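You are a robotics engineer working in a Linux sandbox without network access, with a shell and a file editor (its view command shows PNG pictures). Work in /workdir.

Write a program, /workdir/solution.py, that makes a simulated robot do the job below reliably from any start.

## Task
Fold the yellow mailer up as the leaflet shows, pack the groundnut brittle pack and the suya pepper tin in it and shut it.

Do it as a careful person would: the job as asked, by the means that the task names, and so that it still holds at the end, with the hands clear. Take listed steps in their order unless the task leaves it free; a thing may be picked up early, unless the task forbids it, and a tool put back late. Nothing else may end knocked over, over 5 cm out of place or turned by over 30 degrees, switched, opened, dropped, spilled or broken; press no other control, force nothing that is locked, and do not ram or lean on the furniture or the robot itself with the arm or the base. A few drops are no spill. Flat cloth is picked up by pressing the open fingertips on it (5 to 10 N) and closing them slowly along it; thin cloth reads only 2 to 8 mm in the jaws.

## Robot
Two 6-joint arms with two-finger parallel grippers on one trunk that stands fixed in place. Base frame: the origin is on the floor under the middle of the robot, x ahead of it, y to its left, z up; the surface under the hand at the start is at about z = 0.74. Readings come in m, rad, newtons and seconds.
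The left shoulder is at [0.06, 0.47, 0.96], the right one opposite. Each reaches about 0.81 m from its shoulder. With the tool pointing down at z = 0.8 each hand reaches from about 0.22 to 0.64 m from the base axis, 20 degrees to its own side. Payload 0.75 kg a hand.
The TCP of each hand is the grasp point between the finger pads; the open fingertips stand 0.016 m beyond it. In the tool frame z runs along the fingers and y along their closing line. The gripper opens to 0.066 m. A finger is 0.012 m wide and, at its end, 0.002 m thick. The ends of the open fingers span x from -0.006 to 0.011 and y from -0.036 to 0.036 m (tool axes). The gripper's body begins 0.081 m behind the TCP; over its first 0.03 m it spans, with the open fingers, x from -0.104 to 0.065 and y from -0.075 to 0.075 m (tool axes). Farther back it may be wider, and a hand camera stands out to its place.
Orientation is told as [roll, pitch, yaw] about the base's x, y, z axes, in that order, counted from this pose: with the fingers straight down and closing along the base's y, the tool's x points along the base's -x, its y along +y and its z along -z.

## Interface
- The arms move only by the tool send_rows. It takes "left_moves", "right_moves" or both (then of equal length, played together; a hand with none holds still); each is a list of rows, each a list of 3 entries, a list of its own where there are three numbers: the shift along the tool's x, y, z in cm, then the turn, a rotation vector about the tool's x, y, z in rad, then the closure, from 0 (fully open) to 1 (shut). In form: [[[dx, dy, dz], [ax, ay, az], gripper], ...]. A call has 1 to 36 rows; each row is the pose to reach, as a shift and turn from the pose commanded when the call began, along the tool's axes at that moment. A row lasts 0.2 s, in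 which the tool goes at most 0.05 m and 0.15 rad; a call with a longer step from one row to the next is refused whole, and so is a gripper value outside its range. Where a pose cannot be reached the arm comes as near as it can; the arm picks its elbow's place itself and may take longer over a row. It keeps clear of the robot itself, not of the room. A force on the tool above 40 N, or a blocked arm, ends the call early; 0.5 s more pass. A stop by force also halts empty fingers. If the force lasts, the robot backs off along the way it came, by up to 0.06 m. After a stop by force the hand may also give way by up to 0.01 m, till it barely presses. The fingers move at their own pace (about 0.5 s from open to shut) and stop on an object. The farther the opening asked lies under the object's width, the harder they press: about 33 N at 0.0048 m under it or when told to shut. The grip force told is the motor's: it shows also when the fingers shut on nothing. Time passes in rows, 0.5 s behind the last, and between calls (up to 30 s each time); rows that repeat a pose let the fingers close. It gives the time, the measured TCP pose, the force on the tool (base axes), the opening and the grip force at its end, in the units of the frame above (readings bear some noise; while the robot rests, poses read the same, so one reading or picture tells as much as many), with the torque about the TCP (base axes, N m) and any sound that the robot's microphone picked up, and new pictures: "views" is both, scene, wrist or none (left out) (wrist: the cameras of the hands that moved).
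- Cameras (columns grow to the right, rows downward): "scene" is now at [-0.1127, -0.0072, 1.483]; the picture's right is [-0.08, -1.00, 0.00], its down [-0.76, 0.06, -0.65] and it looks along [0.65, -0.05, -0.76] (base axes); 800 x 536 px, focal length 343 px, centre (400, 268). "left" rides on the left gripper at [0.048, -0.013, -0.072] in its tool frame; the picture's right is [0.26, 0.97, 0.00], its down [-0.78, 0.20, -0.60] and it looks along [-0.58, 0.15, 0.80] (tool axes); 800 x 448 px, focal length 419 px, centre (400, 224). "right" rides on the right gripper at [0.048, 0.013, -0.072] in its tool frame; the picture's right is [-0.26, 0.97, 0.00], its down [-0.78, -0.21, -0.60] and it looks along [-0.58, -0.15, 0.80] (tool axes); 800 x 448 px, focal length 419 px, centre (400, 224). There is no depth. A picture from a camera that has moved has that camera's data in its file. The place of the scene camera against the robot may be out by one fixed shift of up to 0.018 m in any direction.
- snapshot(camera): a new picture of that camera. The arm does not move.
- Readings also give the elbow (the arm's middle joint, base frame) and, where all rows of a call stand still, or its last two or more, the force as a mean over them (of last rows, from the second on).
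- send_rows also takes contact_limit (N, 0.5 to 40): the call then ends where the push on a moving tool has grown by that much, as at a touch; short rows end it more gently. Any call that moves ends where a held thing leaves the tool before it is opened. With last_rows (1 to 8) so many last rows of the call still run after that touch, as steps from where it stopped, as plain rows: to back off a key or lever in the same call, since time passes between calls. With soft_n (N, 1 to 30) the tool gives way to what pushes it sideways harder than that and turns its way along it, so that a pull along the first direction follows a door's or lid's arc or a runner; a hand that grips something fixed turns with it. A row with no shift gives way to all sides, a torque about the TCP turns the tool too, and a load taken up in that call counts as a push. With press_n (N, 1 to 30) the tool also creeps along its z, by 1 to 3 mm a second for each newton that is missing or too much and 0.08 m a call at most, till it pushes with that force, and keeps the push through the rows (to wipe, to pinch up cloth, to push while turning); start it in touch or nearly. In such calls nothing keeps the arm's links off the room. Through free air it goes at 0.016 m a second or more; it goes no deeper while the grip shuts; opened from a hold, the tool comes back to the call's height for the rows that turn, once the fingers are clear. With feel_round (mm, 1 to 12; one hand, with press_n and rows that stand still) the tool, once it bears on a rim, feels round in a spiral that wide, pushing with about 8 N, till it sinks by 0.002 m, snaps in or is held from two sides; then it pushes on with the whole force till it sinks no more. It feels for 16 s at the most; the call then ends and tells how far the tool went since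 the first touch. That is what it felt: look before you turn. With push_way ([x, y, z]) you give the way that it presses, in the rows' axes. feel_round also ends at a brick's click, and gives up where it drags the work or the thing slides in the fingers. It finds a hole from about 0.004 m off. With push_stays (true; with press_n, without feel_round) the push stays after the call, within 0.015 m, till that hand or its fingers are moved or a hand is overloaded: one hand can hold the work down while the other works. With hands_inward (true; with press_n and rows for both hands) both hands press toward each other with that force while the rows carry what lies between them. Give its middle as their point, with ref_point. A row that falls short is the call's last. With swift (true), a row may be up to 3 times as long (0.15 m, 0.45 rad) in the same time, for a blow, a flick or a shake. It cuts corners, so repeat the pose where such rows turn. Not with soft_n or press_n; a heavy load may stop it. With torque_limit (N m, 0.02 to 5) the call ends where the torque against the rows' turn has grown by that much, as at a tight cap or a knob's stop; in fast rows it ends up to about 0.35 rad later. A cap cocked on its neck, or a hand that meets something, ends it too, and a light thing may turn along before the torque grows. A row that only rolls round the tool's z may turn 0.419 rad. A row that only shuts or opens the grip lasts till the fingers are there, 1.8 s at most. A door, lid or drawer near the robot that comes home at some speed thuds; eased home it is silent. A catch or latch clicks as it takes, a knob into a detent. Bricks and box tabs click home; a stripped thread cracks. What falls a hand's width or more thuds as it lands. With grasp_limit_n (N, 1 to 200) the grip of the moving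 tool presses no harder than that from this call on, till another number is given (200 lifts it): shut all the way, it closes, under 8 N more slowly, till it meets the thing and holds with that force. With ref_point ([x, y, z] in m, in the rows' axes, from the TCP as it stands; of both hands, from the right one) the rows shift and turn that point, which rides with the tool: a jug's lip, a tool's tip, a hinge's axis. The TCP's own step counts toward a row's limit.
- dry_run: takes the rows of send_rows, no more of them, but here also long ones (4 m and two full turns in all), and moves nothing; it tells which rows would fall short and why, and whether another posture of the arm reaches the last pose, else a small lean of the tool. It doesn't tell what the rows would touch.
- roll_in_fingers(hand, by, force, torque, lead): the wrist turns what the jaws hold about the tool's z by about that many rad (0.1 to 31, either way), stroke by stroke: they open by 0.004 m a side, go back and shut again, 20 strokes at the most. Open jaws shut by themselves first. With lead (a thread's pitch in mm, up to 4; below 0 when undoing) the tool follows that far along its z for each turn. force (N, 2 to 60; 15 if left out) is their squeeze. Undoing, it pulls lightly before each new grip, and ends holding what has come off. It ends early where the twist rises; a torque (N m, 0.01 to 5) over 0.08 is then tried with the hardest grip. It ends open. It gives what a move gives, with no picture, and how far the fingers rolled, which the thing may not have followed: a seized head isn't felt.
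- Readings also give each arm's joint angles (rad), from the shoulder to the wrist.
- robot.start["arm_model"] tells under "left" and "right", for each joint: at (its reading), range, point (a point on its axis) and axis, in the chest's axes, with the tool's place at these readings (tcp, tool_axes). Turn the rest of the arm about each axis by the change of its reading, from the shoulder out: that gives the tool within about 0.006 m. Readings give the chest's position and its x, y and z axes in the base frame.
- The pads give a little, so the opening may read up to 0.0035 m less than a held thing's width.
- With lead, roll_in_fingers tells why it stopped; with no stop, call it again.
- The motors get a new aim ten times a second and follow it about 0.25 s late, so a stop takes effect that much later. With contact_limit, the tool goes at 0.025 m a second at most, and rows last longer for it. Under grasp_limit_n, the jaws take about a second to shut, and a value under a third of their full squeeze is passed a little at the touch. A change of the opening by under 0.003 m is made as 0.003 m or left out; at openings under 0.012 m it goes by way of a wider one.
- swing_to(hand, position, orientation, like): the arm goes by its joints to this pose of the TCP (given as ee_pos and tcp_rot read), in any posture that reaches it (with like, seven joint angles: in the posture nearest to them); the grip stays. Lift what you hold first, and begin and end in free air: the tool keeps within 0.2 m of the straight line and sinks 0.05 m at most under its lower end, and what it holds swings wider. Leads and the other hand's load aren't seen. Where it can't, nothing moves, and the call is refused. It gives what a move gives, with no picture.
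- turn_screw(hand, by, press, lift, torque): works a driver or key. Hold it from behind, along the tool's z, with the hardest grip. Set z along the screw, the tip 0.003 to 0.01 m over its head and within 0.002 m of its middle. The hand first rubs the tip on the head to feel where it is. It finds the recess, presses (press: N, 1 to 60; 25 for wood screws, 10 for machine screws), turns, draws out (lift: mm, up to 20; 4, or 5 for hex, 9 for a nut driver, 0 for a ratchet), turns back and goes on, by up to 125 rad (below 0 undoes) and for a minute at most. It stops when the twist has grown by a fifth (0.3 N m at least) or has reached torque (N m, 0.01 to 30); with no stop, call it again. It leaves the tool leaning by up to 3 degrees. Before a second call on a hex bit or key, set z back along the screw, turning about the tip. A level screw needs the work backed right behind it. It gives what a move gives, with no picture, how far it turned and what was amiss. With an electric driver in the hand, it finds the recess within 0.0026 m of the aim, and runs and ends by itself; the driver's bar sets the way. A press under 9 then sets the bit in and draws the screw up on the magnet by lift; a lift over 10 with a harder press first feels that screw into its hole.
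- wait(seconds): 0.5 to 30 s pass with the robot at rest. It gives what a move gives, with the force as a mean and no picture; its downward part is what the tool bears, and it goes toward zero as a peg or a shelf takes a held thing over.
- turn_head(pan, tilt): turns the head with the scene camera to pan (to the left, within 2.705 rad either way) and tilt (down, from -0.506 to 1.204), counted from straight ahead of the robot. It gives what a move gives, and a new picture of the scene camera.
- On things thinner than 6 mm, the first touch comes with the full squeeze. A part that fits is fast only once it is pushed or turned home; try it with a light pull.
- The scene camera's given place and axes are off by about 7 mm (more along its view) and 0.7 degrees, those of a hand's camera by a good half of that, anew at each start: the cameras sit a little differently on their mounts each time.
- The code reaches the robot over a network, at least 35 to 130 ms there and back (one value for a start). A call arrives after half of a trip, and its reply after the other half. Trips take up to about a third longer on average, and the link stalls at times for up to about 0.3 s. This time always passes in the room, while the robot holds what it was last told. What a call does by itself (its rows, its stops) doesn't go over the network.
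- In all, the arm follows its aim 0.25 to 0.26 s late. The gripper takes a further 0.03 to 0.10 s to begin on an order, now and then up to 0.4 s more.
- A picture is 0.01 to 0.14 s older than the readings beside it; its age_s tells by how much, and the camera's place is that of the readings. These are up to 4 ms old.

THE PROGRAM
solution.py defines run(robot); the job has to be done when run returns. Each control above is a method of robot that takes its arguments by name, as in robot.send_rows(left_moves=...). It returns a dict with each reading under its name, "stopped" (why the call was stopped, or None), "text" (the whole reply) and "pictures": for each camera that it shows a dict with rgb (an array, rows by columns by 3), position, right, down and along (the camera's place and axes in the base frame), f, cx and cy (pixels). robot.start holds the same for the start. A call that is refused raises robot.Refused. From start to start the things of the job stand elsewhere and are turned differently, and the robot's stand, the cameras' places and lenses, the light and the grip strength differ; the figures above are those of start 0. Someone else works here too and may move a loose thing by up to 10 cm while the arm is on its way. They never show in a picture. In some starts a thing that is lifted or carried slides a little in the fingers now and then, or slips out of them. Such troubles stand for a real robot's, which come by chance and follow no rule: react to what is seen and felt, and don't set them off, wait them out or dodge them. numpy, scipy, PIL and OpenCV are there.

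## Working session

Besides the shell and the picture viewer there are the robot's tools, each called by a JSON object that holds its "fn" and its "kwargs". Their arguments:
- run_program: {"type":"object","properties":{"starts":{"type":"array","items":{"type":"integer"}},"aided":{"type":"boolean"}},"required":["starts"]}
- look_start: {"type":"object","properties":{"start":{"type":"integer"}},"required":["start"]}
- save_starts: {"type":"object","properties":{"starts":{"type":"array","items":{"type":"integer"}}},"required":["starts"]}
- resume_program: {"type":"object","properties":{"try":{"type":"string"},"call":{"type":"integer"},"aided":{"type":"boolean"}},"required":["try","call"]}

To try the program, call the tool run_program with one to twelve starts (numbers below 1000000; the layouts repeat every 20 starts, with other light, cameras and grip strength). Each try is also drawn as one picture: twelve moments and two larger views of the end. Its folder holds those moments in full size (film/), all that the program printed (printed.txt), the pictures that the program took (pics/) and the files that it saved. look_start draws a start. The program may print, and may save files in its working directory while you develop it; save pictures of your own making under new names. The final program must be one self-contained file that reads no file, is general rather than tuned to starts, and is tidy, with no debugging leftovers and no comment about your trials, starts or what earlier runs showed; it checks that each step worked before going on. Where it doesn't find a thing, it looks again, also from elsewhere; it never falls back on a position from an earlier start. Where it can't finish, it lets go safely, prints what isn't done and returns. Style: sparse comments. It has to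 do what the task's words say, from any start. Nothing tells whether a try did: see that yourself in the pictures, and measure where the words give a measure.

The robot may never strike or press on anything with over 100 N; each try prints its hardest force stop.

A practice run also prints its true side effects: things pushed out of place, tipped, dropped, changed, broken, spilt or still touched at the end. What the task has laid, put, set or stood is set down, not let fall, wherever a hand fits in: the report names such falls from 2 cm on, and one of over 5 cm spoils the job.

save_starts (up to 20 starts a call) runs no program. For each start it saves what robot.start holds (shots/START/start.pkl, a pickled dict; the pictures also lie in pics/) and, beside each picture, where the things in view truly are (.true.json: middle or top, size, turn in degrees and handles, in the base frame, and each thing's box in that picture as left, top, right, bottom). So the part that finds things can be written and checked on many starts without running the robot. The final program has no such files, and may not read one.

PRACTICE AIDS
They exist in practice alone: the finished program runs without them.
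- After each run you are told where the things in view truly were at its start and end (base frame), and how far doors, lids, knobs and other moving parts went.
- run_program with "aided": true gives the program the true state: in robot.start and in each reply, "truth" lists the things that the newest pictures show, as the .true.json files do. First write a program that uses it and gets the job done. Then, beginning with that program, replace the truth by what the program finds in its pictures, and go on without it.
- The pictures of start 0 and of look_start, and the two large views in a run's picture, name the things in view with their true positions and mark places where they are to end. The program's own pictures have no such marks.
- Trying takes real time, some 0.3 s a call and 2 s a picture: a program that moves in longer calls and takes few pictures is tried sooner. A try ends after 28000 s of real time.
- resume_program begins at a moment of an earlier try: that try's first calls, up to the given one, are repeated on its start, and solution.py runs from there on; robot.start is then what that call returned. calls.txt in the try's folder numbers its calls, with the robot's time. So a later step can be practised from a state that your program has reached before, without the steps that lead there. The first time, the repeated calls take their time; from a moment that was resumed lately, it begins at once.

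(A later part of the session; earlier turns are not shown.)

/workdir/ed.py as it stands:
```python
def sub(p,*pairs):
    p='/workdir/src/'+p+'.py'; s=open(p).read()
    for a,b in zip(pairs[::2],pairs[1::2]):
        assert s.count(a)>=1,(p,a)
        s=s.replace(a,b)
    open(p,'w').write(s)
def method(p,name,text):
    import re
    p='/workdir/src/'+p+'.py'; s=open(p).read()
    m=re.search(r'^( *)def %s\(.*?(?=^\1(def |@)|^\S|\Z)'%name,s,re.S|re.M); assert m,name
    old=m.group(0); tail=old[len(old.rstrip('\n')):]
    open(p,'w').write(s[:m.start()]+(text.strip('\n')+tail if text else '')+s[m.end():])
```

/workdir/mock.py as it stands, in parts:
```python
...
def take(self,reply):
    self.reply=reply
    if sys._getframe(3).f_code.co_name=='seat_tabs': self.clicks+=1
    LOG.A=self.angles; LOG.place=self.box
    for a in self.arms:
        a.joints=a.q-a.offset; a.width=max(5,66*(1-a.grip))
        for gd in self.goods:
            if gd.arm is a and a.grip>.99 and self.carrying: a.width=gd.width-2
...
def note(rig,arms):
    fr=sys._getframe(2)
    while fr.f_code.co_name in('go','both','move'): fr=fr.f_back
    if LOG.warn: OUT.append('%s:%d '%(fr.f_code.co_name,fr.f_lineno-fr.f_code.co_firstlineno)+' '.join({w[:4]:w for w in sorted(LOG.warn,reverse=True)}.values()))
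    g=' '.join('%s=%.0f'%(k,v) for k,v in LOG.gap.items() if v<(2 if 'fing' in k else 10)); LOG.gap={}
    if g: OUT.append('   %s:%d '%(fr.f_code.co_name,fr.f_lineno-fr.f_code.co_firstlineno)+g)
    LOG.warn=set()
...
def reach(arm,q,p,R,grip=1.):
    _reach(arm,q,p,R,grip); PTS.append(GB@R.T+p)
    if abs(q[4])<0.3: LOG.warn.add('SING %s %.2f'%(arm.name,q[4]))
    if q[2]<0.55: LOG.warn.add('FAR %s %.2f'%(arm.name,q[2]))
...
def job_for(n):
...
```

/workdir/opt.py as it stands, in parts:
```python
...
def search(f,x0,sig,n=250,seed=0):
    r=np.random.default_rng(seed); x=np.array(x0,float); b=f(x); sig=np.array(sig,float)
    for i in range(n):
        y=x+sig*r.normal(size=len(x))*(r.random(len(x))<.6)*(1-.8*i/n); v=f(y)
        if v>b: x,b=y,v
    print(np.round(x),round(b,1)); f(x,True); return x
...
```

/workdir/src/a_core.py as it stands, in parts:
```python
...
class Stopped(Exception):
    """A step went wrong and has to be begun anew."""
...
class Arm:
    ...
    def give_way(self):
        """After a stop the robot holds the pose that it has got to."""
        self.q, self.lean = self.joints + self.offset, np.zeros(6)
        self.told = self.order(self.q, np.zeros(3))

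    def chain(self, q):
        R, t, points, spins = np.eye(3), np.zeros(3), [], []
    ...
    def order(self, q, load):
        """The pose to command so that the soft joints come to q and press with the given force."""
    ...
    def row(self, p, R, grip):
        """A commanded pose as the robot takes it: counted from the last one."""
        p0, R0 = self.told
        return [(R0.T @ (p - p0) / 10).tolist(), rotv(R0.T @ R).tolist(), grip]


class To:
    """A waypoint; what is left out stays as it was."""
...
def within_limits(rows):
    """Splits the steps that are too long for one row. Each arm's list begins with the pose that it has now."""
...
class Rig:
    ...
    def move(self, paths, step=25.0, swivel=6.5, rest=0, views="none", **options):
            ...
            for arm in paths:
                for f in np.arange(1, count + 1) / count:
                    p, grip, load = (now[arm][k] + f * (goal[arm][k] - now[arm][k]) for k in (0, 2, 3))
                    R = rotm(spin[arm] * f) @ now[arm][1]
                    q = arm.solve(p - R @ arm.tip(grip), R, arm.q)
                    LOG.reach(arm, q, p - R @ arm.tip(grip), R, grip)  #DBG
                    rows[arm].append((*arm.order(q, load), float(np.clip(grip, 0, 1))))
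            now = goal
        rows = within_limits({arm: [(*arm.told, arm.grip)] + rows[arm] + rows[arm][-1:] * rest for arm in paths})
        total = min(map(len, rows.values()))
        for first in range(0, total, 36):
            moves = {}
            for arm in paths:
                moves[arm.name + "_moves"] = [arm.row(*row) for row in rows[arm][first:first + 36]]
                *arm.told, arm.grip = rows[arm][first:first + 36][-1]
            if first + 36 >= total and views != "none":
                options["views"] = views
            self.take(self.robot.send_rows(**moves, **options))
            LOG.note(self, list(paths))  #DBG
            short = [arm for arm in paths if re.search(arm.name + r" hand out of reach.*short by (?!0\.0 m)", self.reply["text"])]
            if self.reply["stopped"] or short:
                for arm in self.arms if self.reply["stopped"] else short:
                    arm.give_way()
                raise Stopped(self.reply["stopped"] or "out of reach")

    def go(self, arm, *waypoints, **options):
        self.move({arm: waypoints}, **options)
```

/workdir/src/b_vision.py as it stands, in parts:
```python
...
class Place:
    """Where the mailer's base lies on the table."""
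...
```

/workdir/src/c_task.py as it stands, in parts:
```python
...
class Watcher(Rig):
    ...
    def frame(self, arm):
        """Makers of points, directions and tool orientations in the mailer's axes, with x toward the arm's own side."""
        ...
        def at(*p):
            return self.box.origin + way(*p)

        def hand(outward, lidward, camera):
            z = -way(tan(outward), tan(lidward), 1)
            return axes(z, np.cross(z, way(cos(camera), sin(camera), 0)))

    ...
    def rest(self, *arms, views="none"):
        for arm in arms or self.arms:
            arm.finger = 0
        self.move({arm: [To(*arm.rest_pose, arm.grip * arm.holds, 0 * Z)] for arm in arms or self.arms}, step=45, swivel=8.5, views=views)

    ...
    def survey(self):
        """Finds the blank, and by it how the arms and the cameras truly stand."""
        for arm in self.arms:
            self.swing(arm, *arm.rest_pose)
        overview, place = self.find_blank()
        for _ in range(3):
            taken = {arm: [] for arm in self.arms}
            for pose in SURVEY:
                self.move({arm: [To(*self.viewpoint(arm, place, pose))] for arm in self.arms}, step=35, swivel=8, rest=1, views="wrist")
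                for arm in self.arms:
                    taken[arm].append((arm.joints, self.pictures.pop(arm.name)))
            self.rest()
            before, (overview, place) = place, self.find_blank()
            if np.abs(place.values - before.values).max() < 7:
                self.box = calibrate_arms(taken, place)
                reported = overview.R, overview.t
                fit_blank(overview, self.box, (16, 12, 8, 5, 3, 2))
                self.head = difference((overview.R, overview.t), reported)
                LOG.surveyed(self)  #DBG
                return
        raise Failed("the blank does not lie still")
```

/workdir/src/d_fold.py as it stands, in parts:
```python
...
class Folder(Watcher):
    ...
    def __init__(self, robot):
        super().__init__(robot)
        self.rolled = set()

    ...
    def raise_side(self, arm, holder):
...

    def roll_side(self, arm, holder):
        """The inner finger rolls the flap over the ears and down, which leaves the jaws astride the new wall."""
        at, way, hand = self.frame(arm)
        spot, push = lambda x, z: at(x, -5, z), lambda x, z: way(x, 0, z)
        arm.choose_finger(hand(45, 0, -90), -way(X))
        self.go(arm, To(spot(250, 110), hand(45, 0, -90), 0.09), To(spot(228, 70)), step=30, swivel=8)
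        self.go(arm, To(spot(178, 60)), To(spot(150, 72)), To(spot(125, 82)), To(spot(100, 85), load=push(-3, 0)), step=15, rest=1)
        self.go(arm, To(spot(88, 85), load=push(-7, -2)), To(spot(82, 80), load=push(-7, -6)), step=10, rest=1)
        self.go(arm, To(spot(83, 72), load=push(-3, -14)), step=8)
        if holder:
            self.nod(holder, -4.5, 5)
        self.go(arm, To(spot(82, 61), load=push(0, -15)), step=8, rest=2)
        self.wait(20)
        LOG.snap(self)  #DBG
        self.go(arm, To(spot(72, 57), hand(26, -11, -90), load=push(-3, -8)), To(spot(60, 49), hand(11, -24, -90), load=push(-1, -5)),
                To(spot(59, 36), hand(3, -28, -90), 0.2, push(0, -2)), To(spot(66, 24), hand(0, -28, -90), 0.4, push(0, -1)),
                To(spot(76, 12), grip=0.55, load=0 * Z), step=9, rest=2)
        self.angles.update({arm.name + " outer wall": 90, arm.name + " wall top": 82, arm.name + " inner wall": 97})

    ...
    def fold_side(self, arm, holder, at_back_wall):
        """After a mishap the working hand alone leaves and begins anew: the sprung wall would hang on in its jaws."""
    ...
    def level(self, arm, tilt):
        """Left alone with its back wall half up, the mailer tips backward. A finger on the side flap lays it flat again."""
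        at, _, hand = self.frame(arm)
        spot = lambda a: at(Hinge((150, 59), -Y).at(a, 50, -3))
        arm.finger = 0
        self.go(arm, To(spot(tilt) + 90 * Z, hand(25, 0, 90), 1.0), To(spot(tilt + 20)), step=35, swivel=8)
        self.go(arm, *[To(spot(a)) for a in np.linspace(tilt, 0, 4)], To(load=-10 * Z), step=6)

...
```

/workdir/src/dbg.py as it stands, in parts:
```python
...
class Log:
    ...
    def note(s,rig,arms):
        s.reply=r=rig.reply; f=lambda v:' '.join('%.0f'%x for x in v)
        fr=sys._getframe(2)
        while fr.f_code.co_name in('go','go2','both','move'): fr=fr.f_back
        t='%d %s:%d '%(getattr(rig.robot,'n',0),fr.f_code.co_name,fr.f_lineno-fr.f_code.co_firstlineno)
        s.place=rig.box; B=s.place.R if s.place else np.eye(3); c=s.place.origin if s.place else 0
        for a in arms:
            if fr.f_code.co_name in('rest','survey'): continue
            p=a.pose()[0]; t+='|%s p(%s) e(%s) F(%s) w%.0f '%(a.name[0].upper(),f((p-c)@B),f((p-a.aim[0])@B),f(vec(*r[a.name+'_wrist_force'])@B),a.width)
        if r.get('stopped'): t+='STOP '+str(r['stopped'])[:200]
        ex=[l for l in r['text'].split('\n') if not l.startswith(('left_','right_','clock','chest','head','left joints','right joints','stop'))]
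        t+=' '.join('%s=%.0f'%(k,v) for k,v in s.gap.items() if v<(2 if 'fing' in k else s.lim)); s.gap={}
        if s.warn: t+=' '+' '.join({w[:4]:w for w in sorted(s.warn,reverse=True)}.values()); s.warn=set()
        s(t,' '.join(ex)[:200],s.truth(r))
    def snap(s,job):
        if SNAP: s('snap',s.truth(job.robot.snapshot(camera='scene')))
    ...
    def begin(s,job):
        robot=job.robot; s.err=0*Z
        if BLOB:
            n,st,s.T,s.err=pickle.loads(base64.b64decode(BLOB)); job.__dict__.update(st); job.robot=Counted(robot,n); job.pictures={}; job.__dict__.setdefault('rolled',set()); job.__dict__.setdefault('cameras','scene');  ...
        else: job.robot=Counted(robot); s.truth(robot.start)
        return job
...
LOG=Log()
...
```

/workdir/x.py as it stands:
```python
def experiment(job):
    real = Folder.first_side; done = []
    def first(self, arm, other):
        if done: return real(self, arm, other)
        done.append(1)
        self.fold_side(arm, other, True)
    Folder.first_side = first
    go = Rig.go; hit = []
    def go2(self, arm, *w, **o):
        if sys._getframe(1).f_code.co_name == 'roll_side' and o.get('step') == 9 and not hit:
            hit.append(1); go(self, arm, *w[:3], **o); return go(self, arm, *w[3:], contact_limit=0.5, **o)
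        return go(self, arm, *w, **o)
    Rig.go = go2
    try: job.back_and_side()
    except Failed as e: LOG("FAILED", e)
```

{"fn": "resume_program", "kwargs": {"try": "077_start121", "call": 137, "aided": true}}

```text
start 121: the program ran to its end; ended at 598 s after 76 calls; force stops 2, the hardest at 45 N; side effects: none; picture: runs/085_start121/film.png
truly, at the start (base frame, m): yellow mailer middle [0.319, 0.087, 0.741], turned -100.0 degrees; groundnut brittle pack middle [0.526, -0.193, 0.749], turned -97.0 degrees; yellow mailer inside top [0.323, 0.086, 0.743], turned -100.0 degrees; suya pepper tin middle [0.56, 0.285, 0.749], turned 7.0 degrees; yellow mailer left outer wall middle [0.341, 0.216, 0.741], turned to -0.0 degrees (shut 90.0, open 0.0); yellow mailer left wall top middle [0.347, 0.251, 0.741], turned to 0.0 degrees (shut 90.0, open 0.0); yellow mailer left back ear middle [0.428, 0.191, 0.741], turned to 0.0 degrees (shut 90.0, open 0.0); yellow mailer left inner wall middle [0.353, 0.286, 0.741], turned to 0.0 degrees (shut 90.0, open 0.0); yellow mailer left front ear middle [0.25, 0.221, 0.741], turned to -0.0 degrees (shut 90.0, open 0.0); yellow mailer back wall middle [0.409, 0.071, 0.741], turned to -0.0 degrees (shut 90.0, open 0.0); yellow mailer left lid wing middle [0.517, 0.166, 0.741], turned to 0.0 degrees (shut 90.0, open 0.0); yellow mailer right outer wall middle [0.297, -0.042, 0.741], turned to -0.0 degrees (shut 90.0, open 0.0); yellow mailer right wall top middle [0.291, -0.078, 0.741], turned to 0.0 degrees (shut 90.0, open 0.0); yellow mailer front wall middle [0.229, 0.102, 0.741], turned to 0.0 degrees (shut 90.0, open 0.0); yellow mailer right inner wall middle [0.285, -0.112, 0.741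], turned to 0.0 degrees (shut 90.0, open 0.0); yellow mailer right front ear middle [0.21, -0.018, 0.741], turned to -0.0 degrees (shut 90.0, open 0.0)
truly, at the end (base frame, m): yellow mailer middle [0.364, -0.062, 0.741], turned -61.0 degrees; groundnut brittle pack middle [0.394, -0.458, 0.749], turned -97.0 degrees; yellow mailer inside top [0.367, -0.06, 0.743], turned -61.0 degrees; suya pepper tin middle [0.39, 0.456, 0.749], turned 37.0 degrees; yellow mailer right inner wall middle [0.446, -0.209, 0.788], turned to 61.6 degrees (shut 90.0, open 0.0); yellow mailer right front ear middle [0.38, -0.162, 0.774], turned to 90.4 degrees (shut 90.0, open 0.0); yellow mailer right wall top middle [0.444, -0.207, 0.754], turned to 18.9 degrees (shut 90.0, open 0.0); yellow mailer right outer wall middle [0.427, -0.176, 0.747], turned to 9.6 degrees (shut 90.0, open 0.0); yellow mailer left lid wing middle [0.444, 0.11, 0.819], turned to 0.2 degrees (shut 90.0, open 0.0); yellow mailer front wall middle [0.31, -0.092, 0.774], turned to 86.3 degrees (shut 90.0, open 0.0); yellow mailer left inner wall middle [0.266, 0.114, 0.752], turned to 0.7 degrees (shut 90.0, open 0.0); yellow mailer right back ear middle [0.465, -0.115, 0.782], turned to 89.3 degrees (shut 90.0, open 0.0); yellow mailer left wall top middle [0.283, 0.083, 0.748], turned to 0.6 degrees (shut 90.0, open 0.0); yellow mailer left back ear middle [0.369, 0.06, 0.781], turned to 68.9 degrees (shut 90.0, open 0.0); yellow mailer left outer wall middle [0.3, 0.052, 0.745], turned to 5.4 degrees (shut 90.0, open 0.0); yellow mailer right lid wing middle [0.553, -0.084, 0.818], turned to -1.3 degrees (shut 90.0, open 0.0)
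truly, parts that move: yellow mailer left outer wall turns from 90 (shut) to 0 (open) degrees: -0 at the start, -0 to 19.3 on the way, 5.4 at the end; yellow mailer left wall top turns from 90 (shut) to 0 (open) degrees: 0 at the start, 0 to 2.1 on the way, 0.6 at the end; yellow mailer left back ear turns from 90 (shut) to 0 (open) degrees: 0 at the start, 0 to 95.6 on the way, 68.9 at the end; yellow mailer left inner wall turns from 90 (shut) to 0 (open) degrees: 0 at the start, 0 to 0.7 on the way, 0.7 at the end; yellow mailer left front ear turns from 90 (shut) to 0 (open) degrees: -0 at the start, -0 to 92.3 on the way, 90.9 at the end; yellow mailer back wall turns from 90 (shut) to 0 (open) degrees: -0 at the start, -0 to 92.3 on the way, 44.6 at the end; yellow mailer left lid wing turns from 90 (shut) to 0 (open) degrees: 0 at the start, 0 to 0.3 on the way, 0.2 at the end; yellow mailer right outer wall turns from 90 (shut) to 0 (open) degrees: -0 at the start, -0 to 90.4 on the way, 9.6 at the end
The mailer is folded, packed and shut.
```

```bash
cd /workdir && ./lg 085 200 | sed -n '15,90p'
```

```text
snap # M(358 2 743)y-90 t1 ro=89 rt=98 ri=42 
155 roll_side:14 |R p(58 -6 35) e(-1 -1 -1) F(6 -2 2) w53   # M(358 1 743)y-90 t2 B=89 lbe=90 rbe=89 
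156 roll_side:14 |R p(69 -5 32) e(-7 -0 20) F(-2 2 -2) w45 STOP stopped in row 2 (right hand): the force on the tool changed by as much as was asked; the commanded pose now lies on the row's line, as 
STOPPED side stopped in row 2 (right hand): the force on the tool changed by as much as was asked; the commanded pose now lies on the row's line, as far along as the tool got
157 withdraw:5 |R p(72 -6 32) e(2 -1 -0) F(3 -1 -1) w30   # M(359 -1 743)y-89 t2 lbe=88 rbe=90 ri=54 
158 withdraw:9 |R p(71 -29 150) e(-0 0 -0) F(-1 -0 -6) w30   # M(355 1 743)y-91 t2 B=88 lid=-14 lbe=91 rt=58 ri=27 rw=-1 
159 withdraw:12 |R p(332 -36 183) e(-0 -1 -7) F(-3 5 -1) w30   # tuck=-1 rbe=89 
160 fold_side:13 |L p(-94 18 31) e(1 -0 -1) F(-1 -1 24) w2   # M(358 3 741)y-89 t0 B=92 rfe=89 lbe=90 lo=0 
  look1 r0 q0.84 o0.89 (365 3 -89) d(0.1 1.7 -0.1) ro=75/89 rt=9/58 ri=-0/27
== checkpoint flap_right call 160 t 435.2 clicks 0
161 roll_side:5 |R p(228 -4 70) e(0 1 0) F(1 -4 2) w61   # ro=50 
162 roll_side:6 |R p(96 -9 86) e(-4 -4 1) F(3 -5 3) w61   # ro=57 rt=61 
163 roll_side:7 |R p(74 -15 77) e(-8 -10 -3) F(4 -5 4) w61   # ro=63 rt=72 ri=31 
164 roll_side:8 |R p(77 -12 68) e(-6 -7 -4) F(1 -1 10) w62   # rfe=90 ro=59 rt=75 ri=39 
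165 nod:3 |L p(-94 19 32) e(0 -2 -3) F(-0 -1 -0) w2   # B=90 rfe=91 ro=60 rt=74 ri=40 
166 roll_side:11 |R p(76 -12 65) e(-6 -7 4) F(6 -10 25) w63   # M(359 3 741)y-89 t0 rfe=101 rbe=101 ro=62 rt=62 ri=54 
snap # M(360 3 742)y-89 t0 rbe=110 ro=65 
169 roll_side:14 |R p(55 5 66) e(-21 10 54) F(-5 2 2) w48 STOP stopped in row 16 (right hand): the force on the tool passed its limit at 40 N (the readings are from after the stop); the commanded pose
STOPPED side stopped in row 16 (right hand): the force on the tool passed its limit at 40 N (the readings are from after the stop); the commanded pose is now the measured one
170 withdraw:5 |R p(56 4 64) e(1 -1 -2) F(-3 2 1) w30   # F=88 rbe=90 ro=85 rt=48 ri=72 
171 withdraw:9 |R p(60 -22 148) e(1 -2 -2) F(-1 -0 -5) w30   # M(370 20 741)y-90 t0 lbe=94 rt=39 ri=53 
173 fold_side:13 |L p(-107 35 34) e(-12 16 2) F(-1 7 24) w2   # M(369 20 741)y-90 t0 rfe=91 lbe=95 
  look1 r0 q0.85 o0.87 (377 20 -90) d(0.5 2.2 -0.4) ro=74/85 rt=8/39 ri=-1/53
== checkpoint flap_right call 173 t 480.4 clicks 0
174 roll_side:5 |R p(228 -5 70) e(0 -0 -0) F(4 -5 3) w60   # lbe=94 ro=50 
175 roll_side:6 |R p(96 -7 87) e(-4 -2 2) F(3 -5 3) w60   # ro=54 rt=40 
176 roll_side:7 |R p(75 -16 76) e(-7 -11 -4) F(5 -4 3) w60   # ro=60 rt=48 ri=60 
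177 roll_side:8 |R p(78 -15 67) e(-5 -10 -5) F(4 -6 15) w62   # rfe=92 rbe=91 ro=57 rt=45 ri=74 
178 nod:3 |L p(-92 17 32) e(-14 9 -4) F(-2 4 -1) w2   # M(368 19 741)y-89 t0 lfe=90 rfe=98 lbe=93 rbe=97 ro=58 rt=44 
179 roll_side:11 |R p(74 -15 65) e(-8 -10 4) F(9 -12 25) w63   # rfe=123 rbe=122 ro=62 rt=36 ri=82 
snap # M(368 18 742)y-89 t0 F=89 rbe=129 ro=65 
182 roll_side:14 |R p(55 3 62) e(-21 8 50) F(-4 0 4) w65 STOP stopped in row 17 (right hand): the force on the tool passed its limit at 45 N (the readings are from after the stop); the commanded pose 
STOPPED side stopped in row 17 (right hand): the force on the tool passed its limit at 45 N (the readings are from after the stop); the commanded pose is now the measured one
183 withdraw:5 |R p(56 3 62) e(1 0 0) F(-3 2 0) w63   # lbe=95 rbe=90 ro=74 rt=4 ri=102 
184 withdraw:9 |R p(67 -15 141) e(9 8 -9) F(-2 4 -11) w63   # M(366 14 782)y-93 t22 lfe=91 lbe=87 lo=19 lt=2 li=1 ro=51 
185 withdraw:12 |R p(256 -20 176) e(-94 25 -14) F(4 -4 0) w30 STOP stopped (right hand): the held thing left the tool; the commanded pose is now the measured one heard: thud # M(395 -37 742)y-62 t0 F=
186 fold_side:13 |L p(-51 -19 36) e(27 -24 4) F(-2 2 13) w2   # M(392 -43 744)y-62 t1 B=92 rfe=90 lbe=58 lo=2 
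  look1 ..r130 q0.81 o0.92 (399 -40 -61) d(-1.1 2.8 0.8) ro=3/51 rt=79/4 ri=-1/62
STOPPED the side wall is not rolled in
190 withdraw:5 |L p(-115 6 36) e(15 -46 4) F(2 -0 -3) w26   # M(374 -56 777)y-62 t38 B=46 lid=-12 lfe=91 lbe=69 lo=8 
191 withdraw:9 |L p(-129 -18 167) e(13 -46 17) F(-0 0 -4) w26   # ro=10 rt=19 
  look1 ..r130 q0.70 o0.79 (385 -55 -62) d(2.2 5.5 -0.3) base=29/38 B=26/46 lid=-3/-12 ro=3/10 rt=75/19 ri=3/62
194 level:5 |L p(-152 26 39) e(-2 -2 -2) F(1 -0 3) w0   
195 level:6 |L p(-151 10 2) e(-1 1 -2) F(-1 2 14) w0   # M(363 -62 742)y-62 t0 B=45 lo=0 
196 pin:4 |R p(85 -34 141) e(7 -8 4) F(2 -6 1) w0  REACH right 0 [ 0.7  0.2  1.9  0.5  0.5 -3.3] right hand out of reach, approached as far as the arm can: row 20 (row 20: joint 6 at its end (1 is at 
STOPPED out of reach
201 withdraw:9 |L p(-171 10 150) e(-0 1 -0) F(1 -0 -4) w0   # M(362 -62 741)y-62 t0 lo=6 
  look1 r0 q0.92 o0.94 (368 -61 -62) d(-0.1 0.6 -0.4) base=1/0 B=41/45 lid=-8/-12 ro=6/10 rt=79/19 ri=2/62
204 level:5 |L p(-151 12 23) e(-1 -1 0) F(1 1 2) w0   
205 level:6 |L p(-152 10 2) e(-2 1 -2) F(-4 0 13) w0  DECK left 12  # M(364 -62 742)y-61 t0 lo=0 
206 pin:4 |R p(85 -33 141) e(7 -7 4) F(1 -6 0) w0  REACH right 0 [ 0.7  0.2  2.   0.4  0.5 -3. ] right hand out of reach, approached as far as the arm can: row 20 (row 20: joint 6 at its end (1 is at 
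STOPPED out of reach
210 withdraw:5 |L p(-152 10 3) e(-2 1 -2) F(-5 1 4) w0  DECK left 12  # M(364 -63 742)y-61 t0 
211 withdraw:9 |L p(-170 8 151) e(1 -1 1) F(1 0 -5) w0   # M(364 -62 741)y-61 t0 lo=5 
  look1 r0 q0.91 o0.94 (370 -61 -61) d(0.1 0.4 -0.6) base=1/0 B=43/45 lid=-11/-12 ro=9/10 rt=77/19 ri=3/62
FAILED it did not work in 3 tries
```

```bash
cd /workdir && cat > e1.py <<'EOF'
from ed import *
sub('d_fold','''        self.go(arm, To(spot(88, 85), load=push(-7, -2)), To(spot(82, 80), load=push(-7, -6)), step=10, rest=1)
        self.go(arm, To(spot(83, 72), load=push(-3, -14)), step=8)
''','''        if curled:
            self.go(arm, To(spot(58, 87)), step=10, rest=1)
            self.go(arm, To(spot(79, 67), grip=0.55, load=push(-3, -10)), step=8, rest=1)
        else:
            self.go(arm, To(spot(88, 85), load=push(-7, -2)), To(spot(82, 80), load=push(-7, -6)), step=10, rest=1)
            self.go(arm, To(spot(83, 72), load=push(-3, -14)), step=8)
''','def roll_side(self, arm, holder):','def roll_side(self, arm, holder, curled):',
'To(spot(72, 57), hand(26, -11, -90), load=push(-3, -8))','To(spot(72, 57), hand(26, -11, -90), 0.09, push(-3, -8))',
'''        for _ in range(3):
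            try:
                self.raise_side(arm, holder)
                self.roll_side(arm, holder if at_back_wall else None)
''','''        for _ in range(3):
            try:
                self.raise_side(arm, holder)
                curled = arm in self.curled
                self.curled.add(arm)
                self.roll_side(arm, holder if at_back_wall else None, curled)
''','self.rolled = set()','self.curled, self.rolled = set(), set()')
sub('dbg',"job.__dict__.setdefault('rolled',set());","job.__dict__.setdefault('rolled',set()); job.__dict__.setdefault('curled',set());")
EOF
python3 e1.py
cat > x2.py <<'EOF'
def experiment(job):
    job.curled.add(job.right)
    job.fold_side(job.right, job.left, True)
    job.rest(views="scene"); LOG.snap(job)
EOF
python3 - <<'EOF'
import pickle
EOF
grep -n "checkpoint" runs/085*/log.txt; python3 mk.py exp flap_right 077_start121 x.py
```

```text
1:== checkpoint flap_right call 137 t 374.4 clicks 0
27:== checkpoint flap_right call 160 t 435.2 clicks 0
42:== checkpoint flap_right call 173 t 480.4 clicks 0
runs/077_start121 ['== checkpoint flap_right call 137 t 374.4 clicks 0\n']
1960 lines
```

{"fn": "resume_program", "kwargs": {"try": "077_start121", "call": 137, "aided": true}}

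```text
start 121: the program ran to its end; ended at 524 s after 64 calls; force stops 0; side effects: none; picture: runs/086_start121/film.png
truly, at the start (base frame, m): yellow mailer middle [0.319, 0.087, 0.741], turned -100.0 degrees; groundnut brittle pack middle [0.526, -0.193, 0.749], turned -97.0 degrees; yellow mailer inside top [0.323, 0.086, 0.743], turned -100.0 degrees; suya pepper tin middle [0.56, 0.285, 0.749], turned 7.0 degrees; yellow mailer left outer wall middle [0.341, 0.216, 0.741], turned to -0.0 degrees (shut 90.0, open 0.0); yellow mailer left wall top middle [0.347, 0.251, 0.741], turned to 0.0 degrees (shut 90.0, open 0.0); yellow mailer left back ear middle [0.428, 0.191, 0.741], turned to 0.0 degrees (shut 90.0, open 0.0); yellow mailer left inner wall middle [0.353, 0.286, 0.741], turned to 0.0 degrees (shut 90.0, open 0.0); yellow mailer left front ear middle [0.25, 0.221, 0.741], turned to -0.0 degrees (shut 90.0, open 0.0); yellow mailer back wall middle [0.409, 0.071, 0.741], turned to -0.0 degrees (shut 90.0, open 0.0); yellow mailer left lid wing middle [0.517, 0.166, 0.741], turned to 0.0 degrees (shut 90.0, open 0.0); yellow mailer right outer wall middle [0.297, -0.042, 0.741], turned to -0.0 degrees (shut 90.0, open 0.0); yellow mailer right wall top middle [0.291, -0.078, 0.741], turned to 0.0 degrees (shut 90.0, open 0.0); yellow mailer front wall middle [0.229, 0.102, 0.741], turned to 0.0 degrees (shut 90.0, open 0.0); yellow mailer right inner wall middle [0.285, -0.112, 0.741], turned to 0.0 degrees (shut 90.0, open 0.0); yellow mailer right front ear middle [0.21, -0.018, 0.741], turned to -0.0 degrees (shut 90.0, open 0.0)
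truly, at the end (base frame, m): yellow mailer middle [0.341, 0.001, 0.742], turned -82.0 degrees; groundnut brittle pack middle [0.394, -0.458, 0.749], turned -97.0 degrees; yellow mailer inside top [0.345, 0.001, 0.743], turned -82.0 degrees; suya pepper tin middle [0.39, 0.456, 0.749], turned 37.0 degrees; yellow mailer left inner wall middle [0.314, 0.201, 0.742], turned to -0.0 degrees (shut 90.0, open 0.0); yellow mailer right wall top middle [0.361, -0.137, 0.795], turned to 58.0 degrees (shut 90.0, open 0.0); yellow mailer right inner wall middle [0.357, -0.114, 0.821], turned to 26.2 degrees (shut 90.0, open 0.0); yellow mailer left wall top middle [0.319, 0.166, 0.742], turned to 0.1 degrees (shut 90.0, open 0.0); yellow mailer right outer wall middle [0.358, -0.117, 0.767], turned to 50.0 degrees (shut 90.0, open 0.0); yellow mailer left outer wall middle [0.323, 0.13, 0.742], turned to -0.0 degrees (shut 90.0, open 0.0); yellow mailer left lid wing middle [0.483, 0.132, 0.814], turned to 0.2 degrees (shut 90.0, open 0.0); yellow mailer left back ear middle [0.392, 0.104, 0.782], turned to 88.4 degrees (shut 90.0, open 0.0); yellow mailer right front ear middle [0.318, -0.099, 0.776], turned to 89.5 degrees (shut 90.0, open 0.0); yellow mailer left front ear middle [0.292, 0.089, 0.776], turned to 90.4 degrees (shut 90.0, open 0.0); yellow mailer right back ear middle [0.418, -0.085, 0.782], turned to 89.5 degrees (shut 90.0, open 0.0); yellow mailer right lid wing middle [0.513, -0.088, 0.813], turned to -1.4 degrees (shut 90.0, open 0.0)
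truly, parts that move: yellow mailer left outer wall turns from 90 (shut) to 0 (open) degrees: -0 at the start, -0 to 2.6 on the way, -0 at the end; yellow mailer left wall top turns from 90 (shut) to 0 (open) degrees: 0 at the start, 0 to 0.1 on the way, 0.1 at the end; yellow mailer left back ear turns from 90 (shut) to 0 (open) degrees: 0 at the start, 0 to 90.2 on the way, 88.4 at the end; yellow mailer left inner wall turns from 90 (shut) to 0 (open) degrees: 0 at the start, 0 to 0 on the way, -0 at the end; yellow mailer left front ear turns from 90 (shut) to 0 (open) degrees: -0 at the start, -0 to 91.5 on the way, 90.4 at the end; yellow mailer back wall turns from 90 (shut) to 0 (open) degrees: -0 at the start, -0 to 92.3 on the way, 42.1 at the end; yellow mailer left lid wing turns from 90 (shut) to 0 (open) degrees: 0 at the start, 0 to 0.2 on the way, 0.2 at the end; yellow mailer right outer wall turns from 90 (shut) to 0 (open) degrees: -0 at the start, -0 to 90.4 on the way, 50 at the end
The mailer is folded, packed and shut.
```

```bash
cd /workdir && ./lg 086 200 | sed -n '16,60p'
```

```text
155 roll_side:18 |R p(58 -6 35) e(-1 -1 -1) F(5 -4 4) w53   # M(359 1 743)y-89 t2 B=89 rbe=89 
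156 roll_side:18 |R p(70 -6 32) e(-6 -1 20) F(1 0 -1) w45 STOP stopped in row 2 (right hand): the force on the tool changed by as much as was asked; the commanded pose now lies on the row's line, as f
STOPPED side stopped in row 2 (right hand): the force on the tool changed by as much as was asked; the commanded pose now lies on the row's line, as far along as the tool got
157 withdraw:5 |R p(72 -6 33) e(2 0 1) F(4 -1 0) w30   # M(360 -2 743)y-88 t2 lbe=87 rbe=90 ri=53 
158 withdraw:9 |R p(70 -29 151) e(-1 1 1) F(-1 0 -5) w30   # M(355 1 743)y-91 t1 B=88 lid=-14 lbe=90 rt=58 ri=26 
159 withdraw:12 |R p(333 -36 184) e(0 1 -6) F(-3 6 -1) w30   # M(356 1 743)y-91 t1 tuck=-1 rbe=89 
160 fold_side:15 |L p(-95 17 31) e(0 -0 -1) F(0 -1 23) w2   # M(359 3 741)y-89 t0 B=92 rfe=89 
  look1 r0 q0.85 o0.89 (366 3 -89) d(0.1 1.6 0.1) ro=75/89 rt=9/58 ri=0/26
== checkpoint flap_right call 160 t 435.2 clicks 0
161 roll_side:5 |R p(229 -4 70) e(1 1 0) F(2 -5 4) w61   # ro=50 
162 roll_side:6 |R p(96 -9 86) e(-4 -4 1) F(3 -5 3) w61   # ro=58 rt=61 
163 roll_side:8 |R p(58 -5 87) e(-0 -0 0) F(8 -6 3) w61   # M(359 3 742)y-89 t0 ro=86 rt=58 
164 roll_side:9 |R p(78 -6 63) e(-1 -1 -4) F(-0 2 -1) w31 STOP stopped in row 9 (right hand): the held thing left the tool; the commanded pose is now the measured one  # M(359 3 741)y-89 t0 B=91 rfe=9
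STOPPED side stopped in row 9 (right hand): the held thing left the tool; the commanded pose is now the measured one
165 withdraw:5 |R p(78 -6 63) e(-0 0 0) F(-1 2 -2) w29   # rt=79 
166 withdraw:9 |R p(112 -6 153) e(-1 0 3) F(-0 -1 -5) w28   # ro=50 rt=58 ri=26 
167 withdraw:12 |R p(331 -44 183) e(-1 -1 -7) F(-3 5 -1) w28   # lid=-15 
168 fold_side:15 |L p(-95 18 31) e(-1 0 -1) F(7 6 10) w2   # M(359 3 742)y-89 t0 B=92 lbe=89 
  look1 r0 q0.86 o0.89 (366 4 -89) d(-0.8 1.6 0.0) ro=75/50 rt=9/58 ri=0/26
== checkpoint flap_right call 168 t 453.7 clicks 0
169 roll_side:5 |R p(226 -5 70) e(-2 0 0) F(2 -3 3) w60   # M(359 4 742)y-89 t0 
170 roll_side:6 |R p(97 -7 86) e(-3 -2 1) F(4 -4 2) w60   # ro=59 rt=60 
171 roll_side:8 |R p(58 -5 87) e(-0 -0 -0) F(7 -6 3) w61   # ro=85 rt=58 
172 roll_side:9 |R p(76 -7 64) e(-3 -2 -3) F(0 0 -2) w31 STOP stopped in row 9 (right hand): the held thing left the tool; the commanded pose is now the measured one  # M(358 5 741)y-89 t0 B=91 ro=89 
STOPPED side stopped in row 9 (right hand): the held thing left the tool; the commanded pose is now the measured one
174 withdraw:9 |R p(113 -8 149) e(1 -1 -1) F(1 0 -5) w28   # M(359 5 742)y-89 t0 lo=1 ro=50 rt=58 ri=26 
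175 withdraw:12 |R p(333 -42 184) e(-0 1 -6) F(-4 7 0) w28   # M(359 5 741)y-89 t0 
176 fold_side:15 |L p(-95 17 30) e(-1 -1 -2) F(-8 -5 24) w2   # B=92 lid=-14 lbe=90 
  look1 r0 q0.86 o0.89 (366 6 -88) d(-0.1 1.2 0.3) ro=75/50 rt=9/58 ri=0/26
STOPPED the side wall is not rolled in
180 withdraw:5 |L p(-93 20 30) e(-1 1 -2) F(-2 -1 2) w26   # M(359 5 755)y-89 t13 B=42 lid=-13 lbe=88 lo=0 
181 withdraw:9 |L p(-93 -9 147) e(-0 -1 -3) F(1 1 -5) w26   # M(352 1 773)y-82 t32 F=82 
183 rest:3   # rw=-1 
  look1 ..r0 q0.91 o0.90 (349 1 -82) d(-0.9 -7.9 -0.6) base=32/32 B=37/42 lid=-8/-13 ro=74/50 rt=29/58 ri=-0/26
184 level:5 |L p(-151 32 43) e(-1 1 0) F(-1 -2 2) w0   
185 level:6 |L p(-152 6 3) e(-2 -3 -2) F(-3 -2 8) w0  REACH left 0 [ 0.7  0.4  2.1  0.8  0.4 -3. ] left hand out of reach, approached as far as the arm can: row 12 (row 12: joint 6 at its end (1 is at
STOPPED out of reach
190 withdraw:9 |L p(-173 6 144) e(-1 -1 -6) F(1 0 -3) w0  REACH left 0 [ 0.7  0.5  2.1  0.9  0.4 -3. ]  # M(341 1 742)y-82 t0 
  look1 r0 q0.93 o0.90 (347 2 -82) d(-0.2 0.5 -0.4) base=1/0 B=47/42 lid=-18/-13 ro=64/50 rt=59/58 ri=-0/26
193 level:5 |L p(-152 12 21) e(-2 -2 -2) F(-2 -2 2) w0  REACH left 0 [ 0.7  0.4  2.1  0.8  0.4 -3.1]  
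194 level:6 |L p(-152 6 4) e(-2 -3 -0) F(-1 1 2) w0  REACH left 0 [ 0.7  0.5  2.1  0.9  0.4 -3.1] left hand out of reach, approached as far as the arm can: row 7 (row 7: joint 6 at its end (1 is at th
STOPPED out of reach
  look1 r0 q0.93 o0.90 (348 2 -82) d(-0.2 1.1 -0.3) base=1/0 B=51/42 lid=-22/-13 ro=64/50 rt=60/58 ri=-0/26
FAILED it did not work in 3 tries
```

```bash
cd /workdir && cat mock.py | head -60 && grep -h "STOP " runs/*/log.txt | sed 's/.*STOP //' | cut -c1-170 | sed 's/[0-9]\+/N/g; s/ #.*//; s/heard.*//' | sort | uniq -c | sort -rn | head -12
```

```text
# mock.py start [x y yaw] : the whole program against a perfect robot; prints warnings only
import sys,os,pickle,json,numpy as np,mk
g={'__name__':'sol0'}; exec(compile(mk.build(snap=0,clear=int(os.environ.get('CLEAR',0))),'solution.py','exec'),g); globals().update({k:v for k,v in g.items() if k[0]!='_'})
class Bot:
    Refused=KeyError; n=0; rows=0
    def __getattr__(s,k):
        def f(**kw):
            s.n+=1; s.rows+=2.5+max(len(kw.get('left_moves',[])),len(kw.get('right_moves',[])))+5*kw.get('seconds',0); return {'stopped':None,'text':'','clock':0}
        return f
def take(self,reply):
    self.reply=reply
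    if sys._getframe(3).f_code.co_name=='seat_tabs': self.clicks+=1
    LOG.A=self.angles; LOG.place=self.box
    for a in self.arms:
        a.joints=a.q-a.offset; a.width=max(5,66*(1-a.grip))
        for gd in self.goods:
            if gd.arm is a and a.grip>.99 and self.carrying: a.width=gd.width-2
Rig.take=take
OUT=[]; PTS=[]
def note(rig,arms):
    fr=sys._getframe(2)
    while fr.f_code.co_name in('go','both','move'): fr=fr.f_back
    if LOG.warn: OUT.append('%s:%d '%(fr.f_code.co_name,fr.f_lineno-fr.f_code.co_firstlineno)+' '.join({w[:4]:w for w in sorted(LOG.warn,reverse=True)}.values()))
    g=' '.join('%s=%.0f'%(k,v) for k,v in LOG.gap.items() if v<(2 if 'fing' in k else 10)); LOG.gap={}
    if g: OUT.append('   %s:%d '%(fr.f_code.co_name,fr.f_lineno-fr.f_code.co_firstlineno)+g)
    LOG.warn=set()
LOG.note=note; LOG.f=open(os.devnull,'w'); LOG.found=lambda *a:0
_reach=LOG.reach
def reach(arm,q,p,R,grip=1.):
    _reach(arm,q,p,R,grip); PTS.append(GB@R.T+p)
    if abs(q[4])<0.3: LOG.warn.add('SING %s %.2f'%(arm.name,q[4]))
    if q[2]<0.55: LOG.warn.add('FAR %s %.2f'%(arm.name,q[2]))
LOG.reach=reach
def look(self,unsure=None,*g):
    if unsure and len(unsure)==2 and 'inner' in list(unsure)[0]: self.angles[list(unsure)[0]]=8
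    if unsure and len(unsure)==1 and 'front ear' in list(unsure)[0]: self.angles[list(unsure)[0]]=16
    return 0
Watcher.look=look; Watcher.hand_view=lambda s,a:None; Good.fit=lambda s,v,p,t=0:(p,1); Packer.locate=lambda s,g:g.place
_sd=Packer.set_down
def sd(s,good,spot,heading,h): _sd(s,good,spot,heading,h); good.place=Place(*spot[:2],heading*good.arm.side)
Packer.set_down=sd
def job_for(n):
    b=Bot(); b.start=pickle.load(open(f'shots/{n}/start.pkl','rb')); j=Packer(b); j.carrying=False
    T={t['name']:t for t in json.load(open(f'shots/{n}/pics/000_scene.true.json'))['things']}
    P=lambda t:Place(t['centre'][0]*1000,t['centre'][1]*1000,t['yaw'])
    j.box=P(T['yellow mailer'])
    for gd,a in zip(j.goods,j.arms):
        gd.arm=a; gd.place=P(T[gd.name[4:]]) if gd.name[4:] in T else None
    for a in j.arms: j.swing(a,*a.rest_pose)
    LOG.warn=set(); OUT.clear(); return j
def fold_all(j):
    T=[]; j.goal=j.box
    j.carrying=False
    for gd in j.goods: gd.place=Place(400,455*gd.arm.side,40*gd.arm.side)
    def pack(): j.place_tray(); j.carrying=True; j.pack(); j.carrying=False
    for st in (j.front_wall,j.ears,j.back_and_side,j.other_side,pack,j.shut):
        r=j.robot.rows; st(); T.append(round((j.robot.rows-r)/5))
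    return T
if __name__=='__main__':
    j=job_for(int(sys.argv[1])); j.box=Place(*map(float,sys.argv[2:5])); print(fold_all(j),j.robot.n); j.angles.update({'lid':70,'tuck flap':48}); j.lift_lid(j.right); j.rest(); j.angles.update({'lid':70,'tuck flap':100}); j.press_lid(j.right); j.rest(); j.angles.update({'lid':35,'tuck flap':42}); j.box=Place(372,100,-110); j.carry(j.work_place(362)); print('\n'.join(OUT))
     28 stopped in row N (right hand): the force on the tool passed its limit at N N (the reading  
     15 stopped in row N (right hand): the force on the tool passed its limit at N N (the readings are from after the stop); the commanded pose is now the measured one 
      6 stopped in row N (right hand): the held thing left the tool; the commanded pose is now the measured one 
      6 stopped in row N (left hand): the force on the tool passed its limit at N N (the readings are from after the stop); the commanded pose is now the measured one 
      3 stopped in row N (right hand): the force on the tool passed its limit at N N (the readings are from after the stop); the commanded pose is now the measured one DECK rig
      2 stopped in row N (right hand): the force on the tool passed its limit at N N (the readings are from after the stop); the commanded pose is now the measured oner:rail/ri=
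      2 stopped in row N (right hand): the force on the tool changed by as much as was asked; the commanded pose now lies on the row's line, as far along as the tool got 
      2 stopped in row N (left hand): the force on the tool passed its limit at N N (the readings are from after the stop); the commanded pose is now the measured one TABLE lef
      1 stopped in row N (right hand): the force on the tool passed its limit at N N (the readings are from after the stop); the commanded pose is now the measured one DECK lef
      1 stopped in row N (right hand): the force on the tool passed its limit at N N (the readings are from after the stop); the commanded pose is now the measured one  
      1 stopped in row N (right hand): the arm was blocked (hand on something outside); the comman  
      1 stopped in row N (left hand): the held thing left the tool; the commanded pose is now the 
```

```bash
cd /workdir && cat > e1.py <<'EOF'
from ed import *
sub('a_core','''        rows = within_limits({arm: [(*arm.told, arm.grip)] + rows[arm] + rows[arm][-1:] * rest for arm in paths})
        total = min(map(len, rows.values()))
        for first in range(0, total, 36):
            moves = {}
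            for arm in paths:
                moves[arm.name + "_moves"] = [arm.row(*row) for row in rows[arm][first:first + 36]]
                *arm.told, arm.grip = rows[arm][first:first + 36][-1]
            if first + 36 >= total and views != "none":
                options["views"] = views
            self.take(self.robot.send_rows(**moves, **options))
            LOG.note(self, list(paths))  #DBG
            short = [arm for arm in paths if re.search(arm.name + r" hand out of reach.*short by (?!0\\.0 m)", self.reply["text"])]
            if self.reply["stopped"] or short:
                for arm in self.arms if self.reply["stopped"] else short:
                    arm.give_way()
                raise Stopped(self.reply["stopped"] or "out of reach")
''','''        self.play({arm: rows[arm] + rows[arm][-1:] * rest for arm in paths}, views, **options)

    def play(self, rows, views, **options):
        """Sends commanded poses. Card that slides off an open, pushing hand stops a call too, but is no mishap."""
        rows = within_limits({arm: [(*arm.told, arm.grip)] + rows[arm] for arm in rows})
        total = min(map(len, rows.values()))
        for first in range(0, total, 36):
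            moves = {}
            for arm in rows:
                moves[arm.name + "_moves"] = [arm.row(*row) for row in rows[arm][first:first + 36]]
                *arm.told, arm.grip = rows[arm][first:first + 36][-1]
            if first + 36 >= total and views != "none":
                options["views"] = views
            self.take(self.robot.send_rows(**moves, **options))
            LOG.note(self, list(rows))  #DBG
            stop = self.reply["stopped"]
            slid = re.search(r"row (\\d+) \\((left|right) hand\\): the held thing left", stop or "")
            if slid:
                held = {arm: rows.get(arm, [(*arm.told, arm.grip)] * total) for arm in self.arms}
                remaining = {arm: held[arm][min(first + int(slid[1]), total) - 1:] for arm in self.arms}
                if remaining[getattr(self, slid[2])][0][2] < 0.99:
                    for arm in self.arms:
                        arm.told, arm.grip = copy(arm).give_way(), remaining[arm][0][2]
                    return self.play(remaining, views)
            short = [arm for arm in rows if re.search(arm.name + r" hand out of reach.*short by (?!0\\.0 m)", self.reply["text"])]
            if stop or short:
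                for arm in self.arms if stop else short:
                    arm.give_way()
                raise Stopped(stop or "out of reach")
''','''        self.told = self.order(self.q, np.zeros(3))
''','''        self.told = self.order(self.q, np.zeros(3))
        return self.told
''')
sub('dbg',"in('go','go2','both','move')","in('go','go2','both','move','play')")
EOF
python3 e1.py; sed -i "s/in('go','both','move')/in('go','both','move','play')/; s/sys._getframe(3).f_code.co_name=='seat_tabs'/sys._getframe(4).f_code.co_name=='seat_tabs'/" mock.py
cat > t1.py <<'EOF'
from mock import *
for yaw in (-110,-90,-70):
  for side in ('left','right'):
    for lean in ((25,0,90),(12,0,90),(0,0,90),(25,0,45),(25,0,20),(12,0,45)):
        j=job_for(0); j.box=Place(350,0,yaw); arm=getattr(j,side); at,way,hand=j.frame(arm)
        qs=[]
        for p,R in ((at(150,20,120),hand(*lean)),(at(150,9,4),hand(*lean))):
            j.go(arm,To(p,R)); qs.append(arm.q.copy())
        print(yaw,side,lean,qs[-1].round(2))
print(j.left.limits)
EOF
python3 t1.py
```

```text
Traceback (most recent call last):
  File "/workdir/t1.py", line 5, in <module>
    j=job_for(0); j.box=Place(350,0,yaw); arm=getattr(j,side); at,way,hand=j.frame(arm)
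  File "/workdir/mock.py", line 49, in job_for
    for a in j.arms: j.swing(a,*a.rest_pose)
                     ~~~~~~~^^^^^^^^^^^^^^^^
  File "solution.py", line 241, in swing
                                  orientation=Rotation.from_matrix(told[1] @ DOWN).as_euler("xyz").tolist()))
  File "/workdir/mock.py", line 12, in take
    if sys._getframe(4).f_code.co_name=='seat_tabs': self.clicks+=1
       ~~~~~~~~~~~~~^^^
ValueError: call stack is not deep enough
```

```bash
cd /workdir && sed -i "s/if sys._getframe(4).f_code.co_name=='seat_tabs'/if any(f.name=='seat_tabs' for f in __import__('traceback').extract_stack(limit=6))/" mock.py && python3 t1.py
```

```text
-110 left (25, 0, 90) [ 0.58  0.7   1.66  0.62  0.78 -3.36]
-110 left (12, 0, 90) [ 0.67  0.69  1.6   0.28  0.8  -3.01]
-110 left (0, 0, 90) [ 0.76  0.73  1.51 -0.    0.9  -2.73]
-110 left (25, 0, 45) [ 0.58  0.7   1.65  0.62  0.79 -2.62]
-110 left (25, 0, 20) [ 0.58  0.7   1.65  0.62  0.79 -2.16]
-110 left (12, 0, 45) [ 0.68  0.7   1.59  0.28  0.81 -2.23]
-110 right (25, 0, 90) [ 0.85  0.44  2.22  1.14  0.17 -3.05]
-110 right (12, 0, 90) [ 0.89  0.48  2.04  0.16  0.43 -2.04]
-110 right (0, 0, 90) [ 0.93  0.55  1.86 -0.    0.73 -1.86]
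-110 right (25, 0, 45) [ 0.85  0.45  2.21  1.1   0.17 -2.27]
-110 right (25, 0, 20) [ 0.84  0.45  2.2   1.08  0.18 -1.8 ]
-110 right (12, 0, 45) [ 0.89  0.48  2.03  0.16  0.43 -1.26]
-90 left (25, 0, 90) [ 0.66  0.54  2.    0.84  0.46 -3.22]
-90 left (12, 0, 90) [ 0.75  0.56  1.88  0.28  0.58 -2.62]
-90 left (0, 0, 90) [ 0.82  0.62  1.73 -0.    0.79 -2.32]
-90 left (25, 0, 45) [ 0.66  0.54  2.    0.83  0.47 -2.47]
-90 left (25, 0, 20) [ 0.66  0.54  1.99  0.83  0.47 -2.01]
-90 left (12, 0, 45) [ 0.75  0.56  1.87  0.28  0.59 -1.84]
-90 right (25, 0, 90) [ 0.66  0.54  2.    0.84  0.46 -3.22]
-90 right (12, 0, 90) [ 0.75  0.56  1.88  0.28  0.58 -2.62]
-90 right (0, 0, 90) [ 0.82  0.62  1.73 -0.    0.79 -2.32]
-90 right (25, 0, 45) [ 0.66  0.54  2.    0.83  0.47 -2.47]
-90 right (25, 0, 20) [ 0.66  0.54  1.99  0.83  0.47 -2.01]
-90 right (12, 0, 45) [ 0.75  0.56  1.87  0.28  0.59 -1.84]
-70 left (25, 0, 90) [ 0.85  0.44  2.21  1.13  0.17 -3.04]
-70 left (12, 0, 90) [ 0.89  0.48  2.04  0.16  0.43 -2.04]
-70 left (0, 0, 90) [ 0.93  0.55  1.86 -0.    0.73 -1.86]
-70 left (25, 0, 45) [ 0.85  0.45  2.21  1.09  0.17 -2.27]
-70 left (25, 0, 20) [ 0.84  0.45  2.2   1.08  0.18 -1.8 ]
-70 left (12, 0, 45) [ 0.89  0.48  2.03  0.16  0.43 -1.26]
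-70 right (25, 0, 90) [ 0.58  0.7   1.66  0.62  0.78 -3.36]
-70 right (12, 0, 90) [ 0.67  0.69  1.6   0.28  0.8  -3.01]
-70 right (0, 0, 90) [ 0.76  0.73  1.51 -0.    0.9  -2.73]
-70 right (25, 0, 45) [ 0.58  0.7   1.65  0.62  0.79 -2.62]
-70 right (25, 0, 20) [ 0.58  0.7   1.65  0.62  0.79 -2.16]
-70 right (12, 0, 45) [ 0.68  0.7   1.59  0.27  0.81 -2.23]
[[-3.05  3.05]
 [-1.82  1.22]
 [ 0.03  3.11]
 [-3.05  3.05]
 [-1.83  2.2 ]
 [-3.05  3.05]]
```

```bash
cd /workdir && cat > e1.py <<'EOF'
from ed import *
sub('d_fold','To(spot(tilt) + 90 * Z, hand(25, 0, 90), 1.0)','To(spot(tilt) + 90 * Z, hand(20, 0, 45), 1.0)')
EOF
python3 e1.py; python3 mock.py 0 354 0 -90 | head -20; python3 mk.py exp flap_right 077_start121 x.py
```

```text
[89, 89, 148, 78, 48, 113] 195
pin:6 SING right 0.28
pin:7 SING right 0.27
raise_back_wall:17 DECK left 0
raise_back_wall:24 DECK left 8
unpin:2 SING right 0.27
roll_side:18 SING right 0.28
roll_side:18 SING left 0.29
rest:3 SING left 0.25
runs/077_start121 ['== checkpoint flap_right call 137 t 374.4 clicks 0\n']
1974 lines
```

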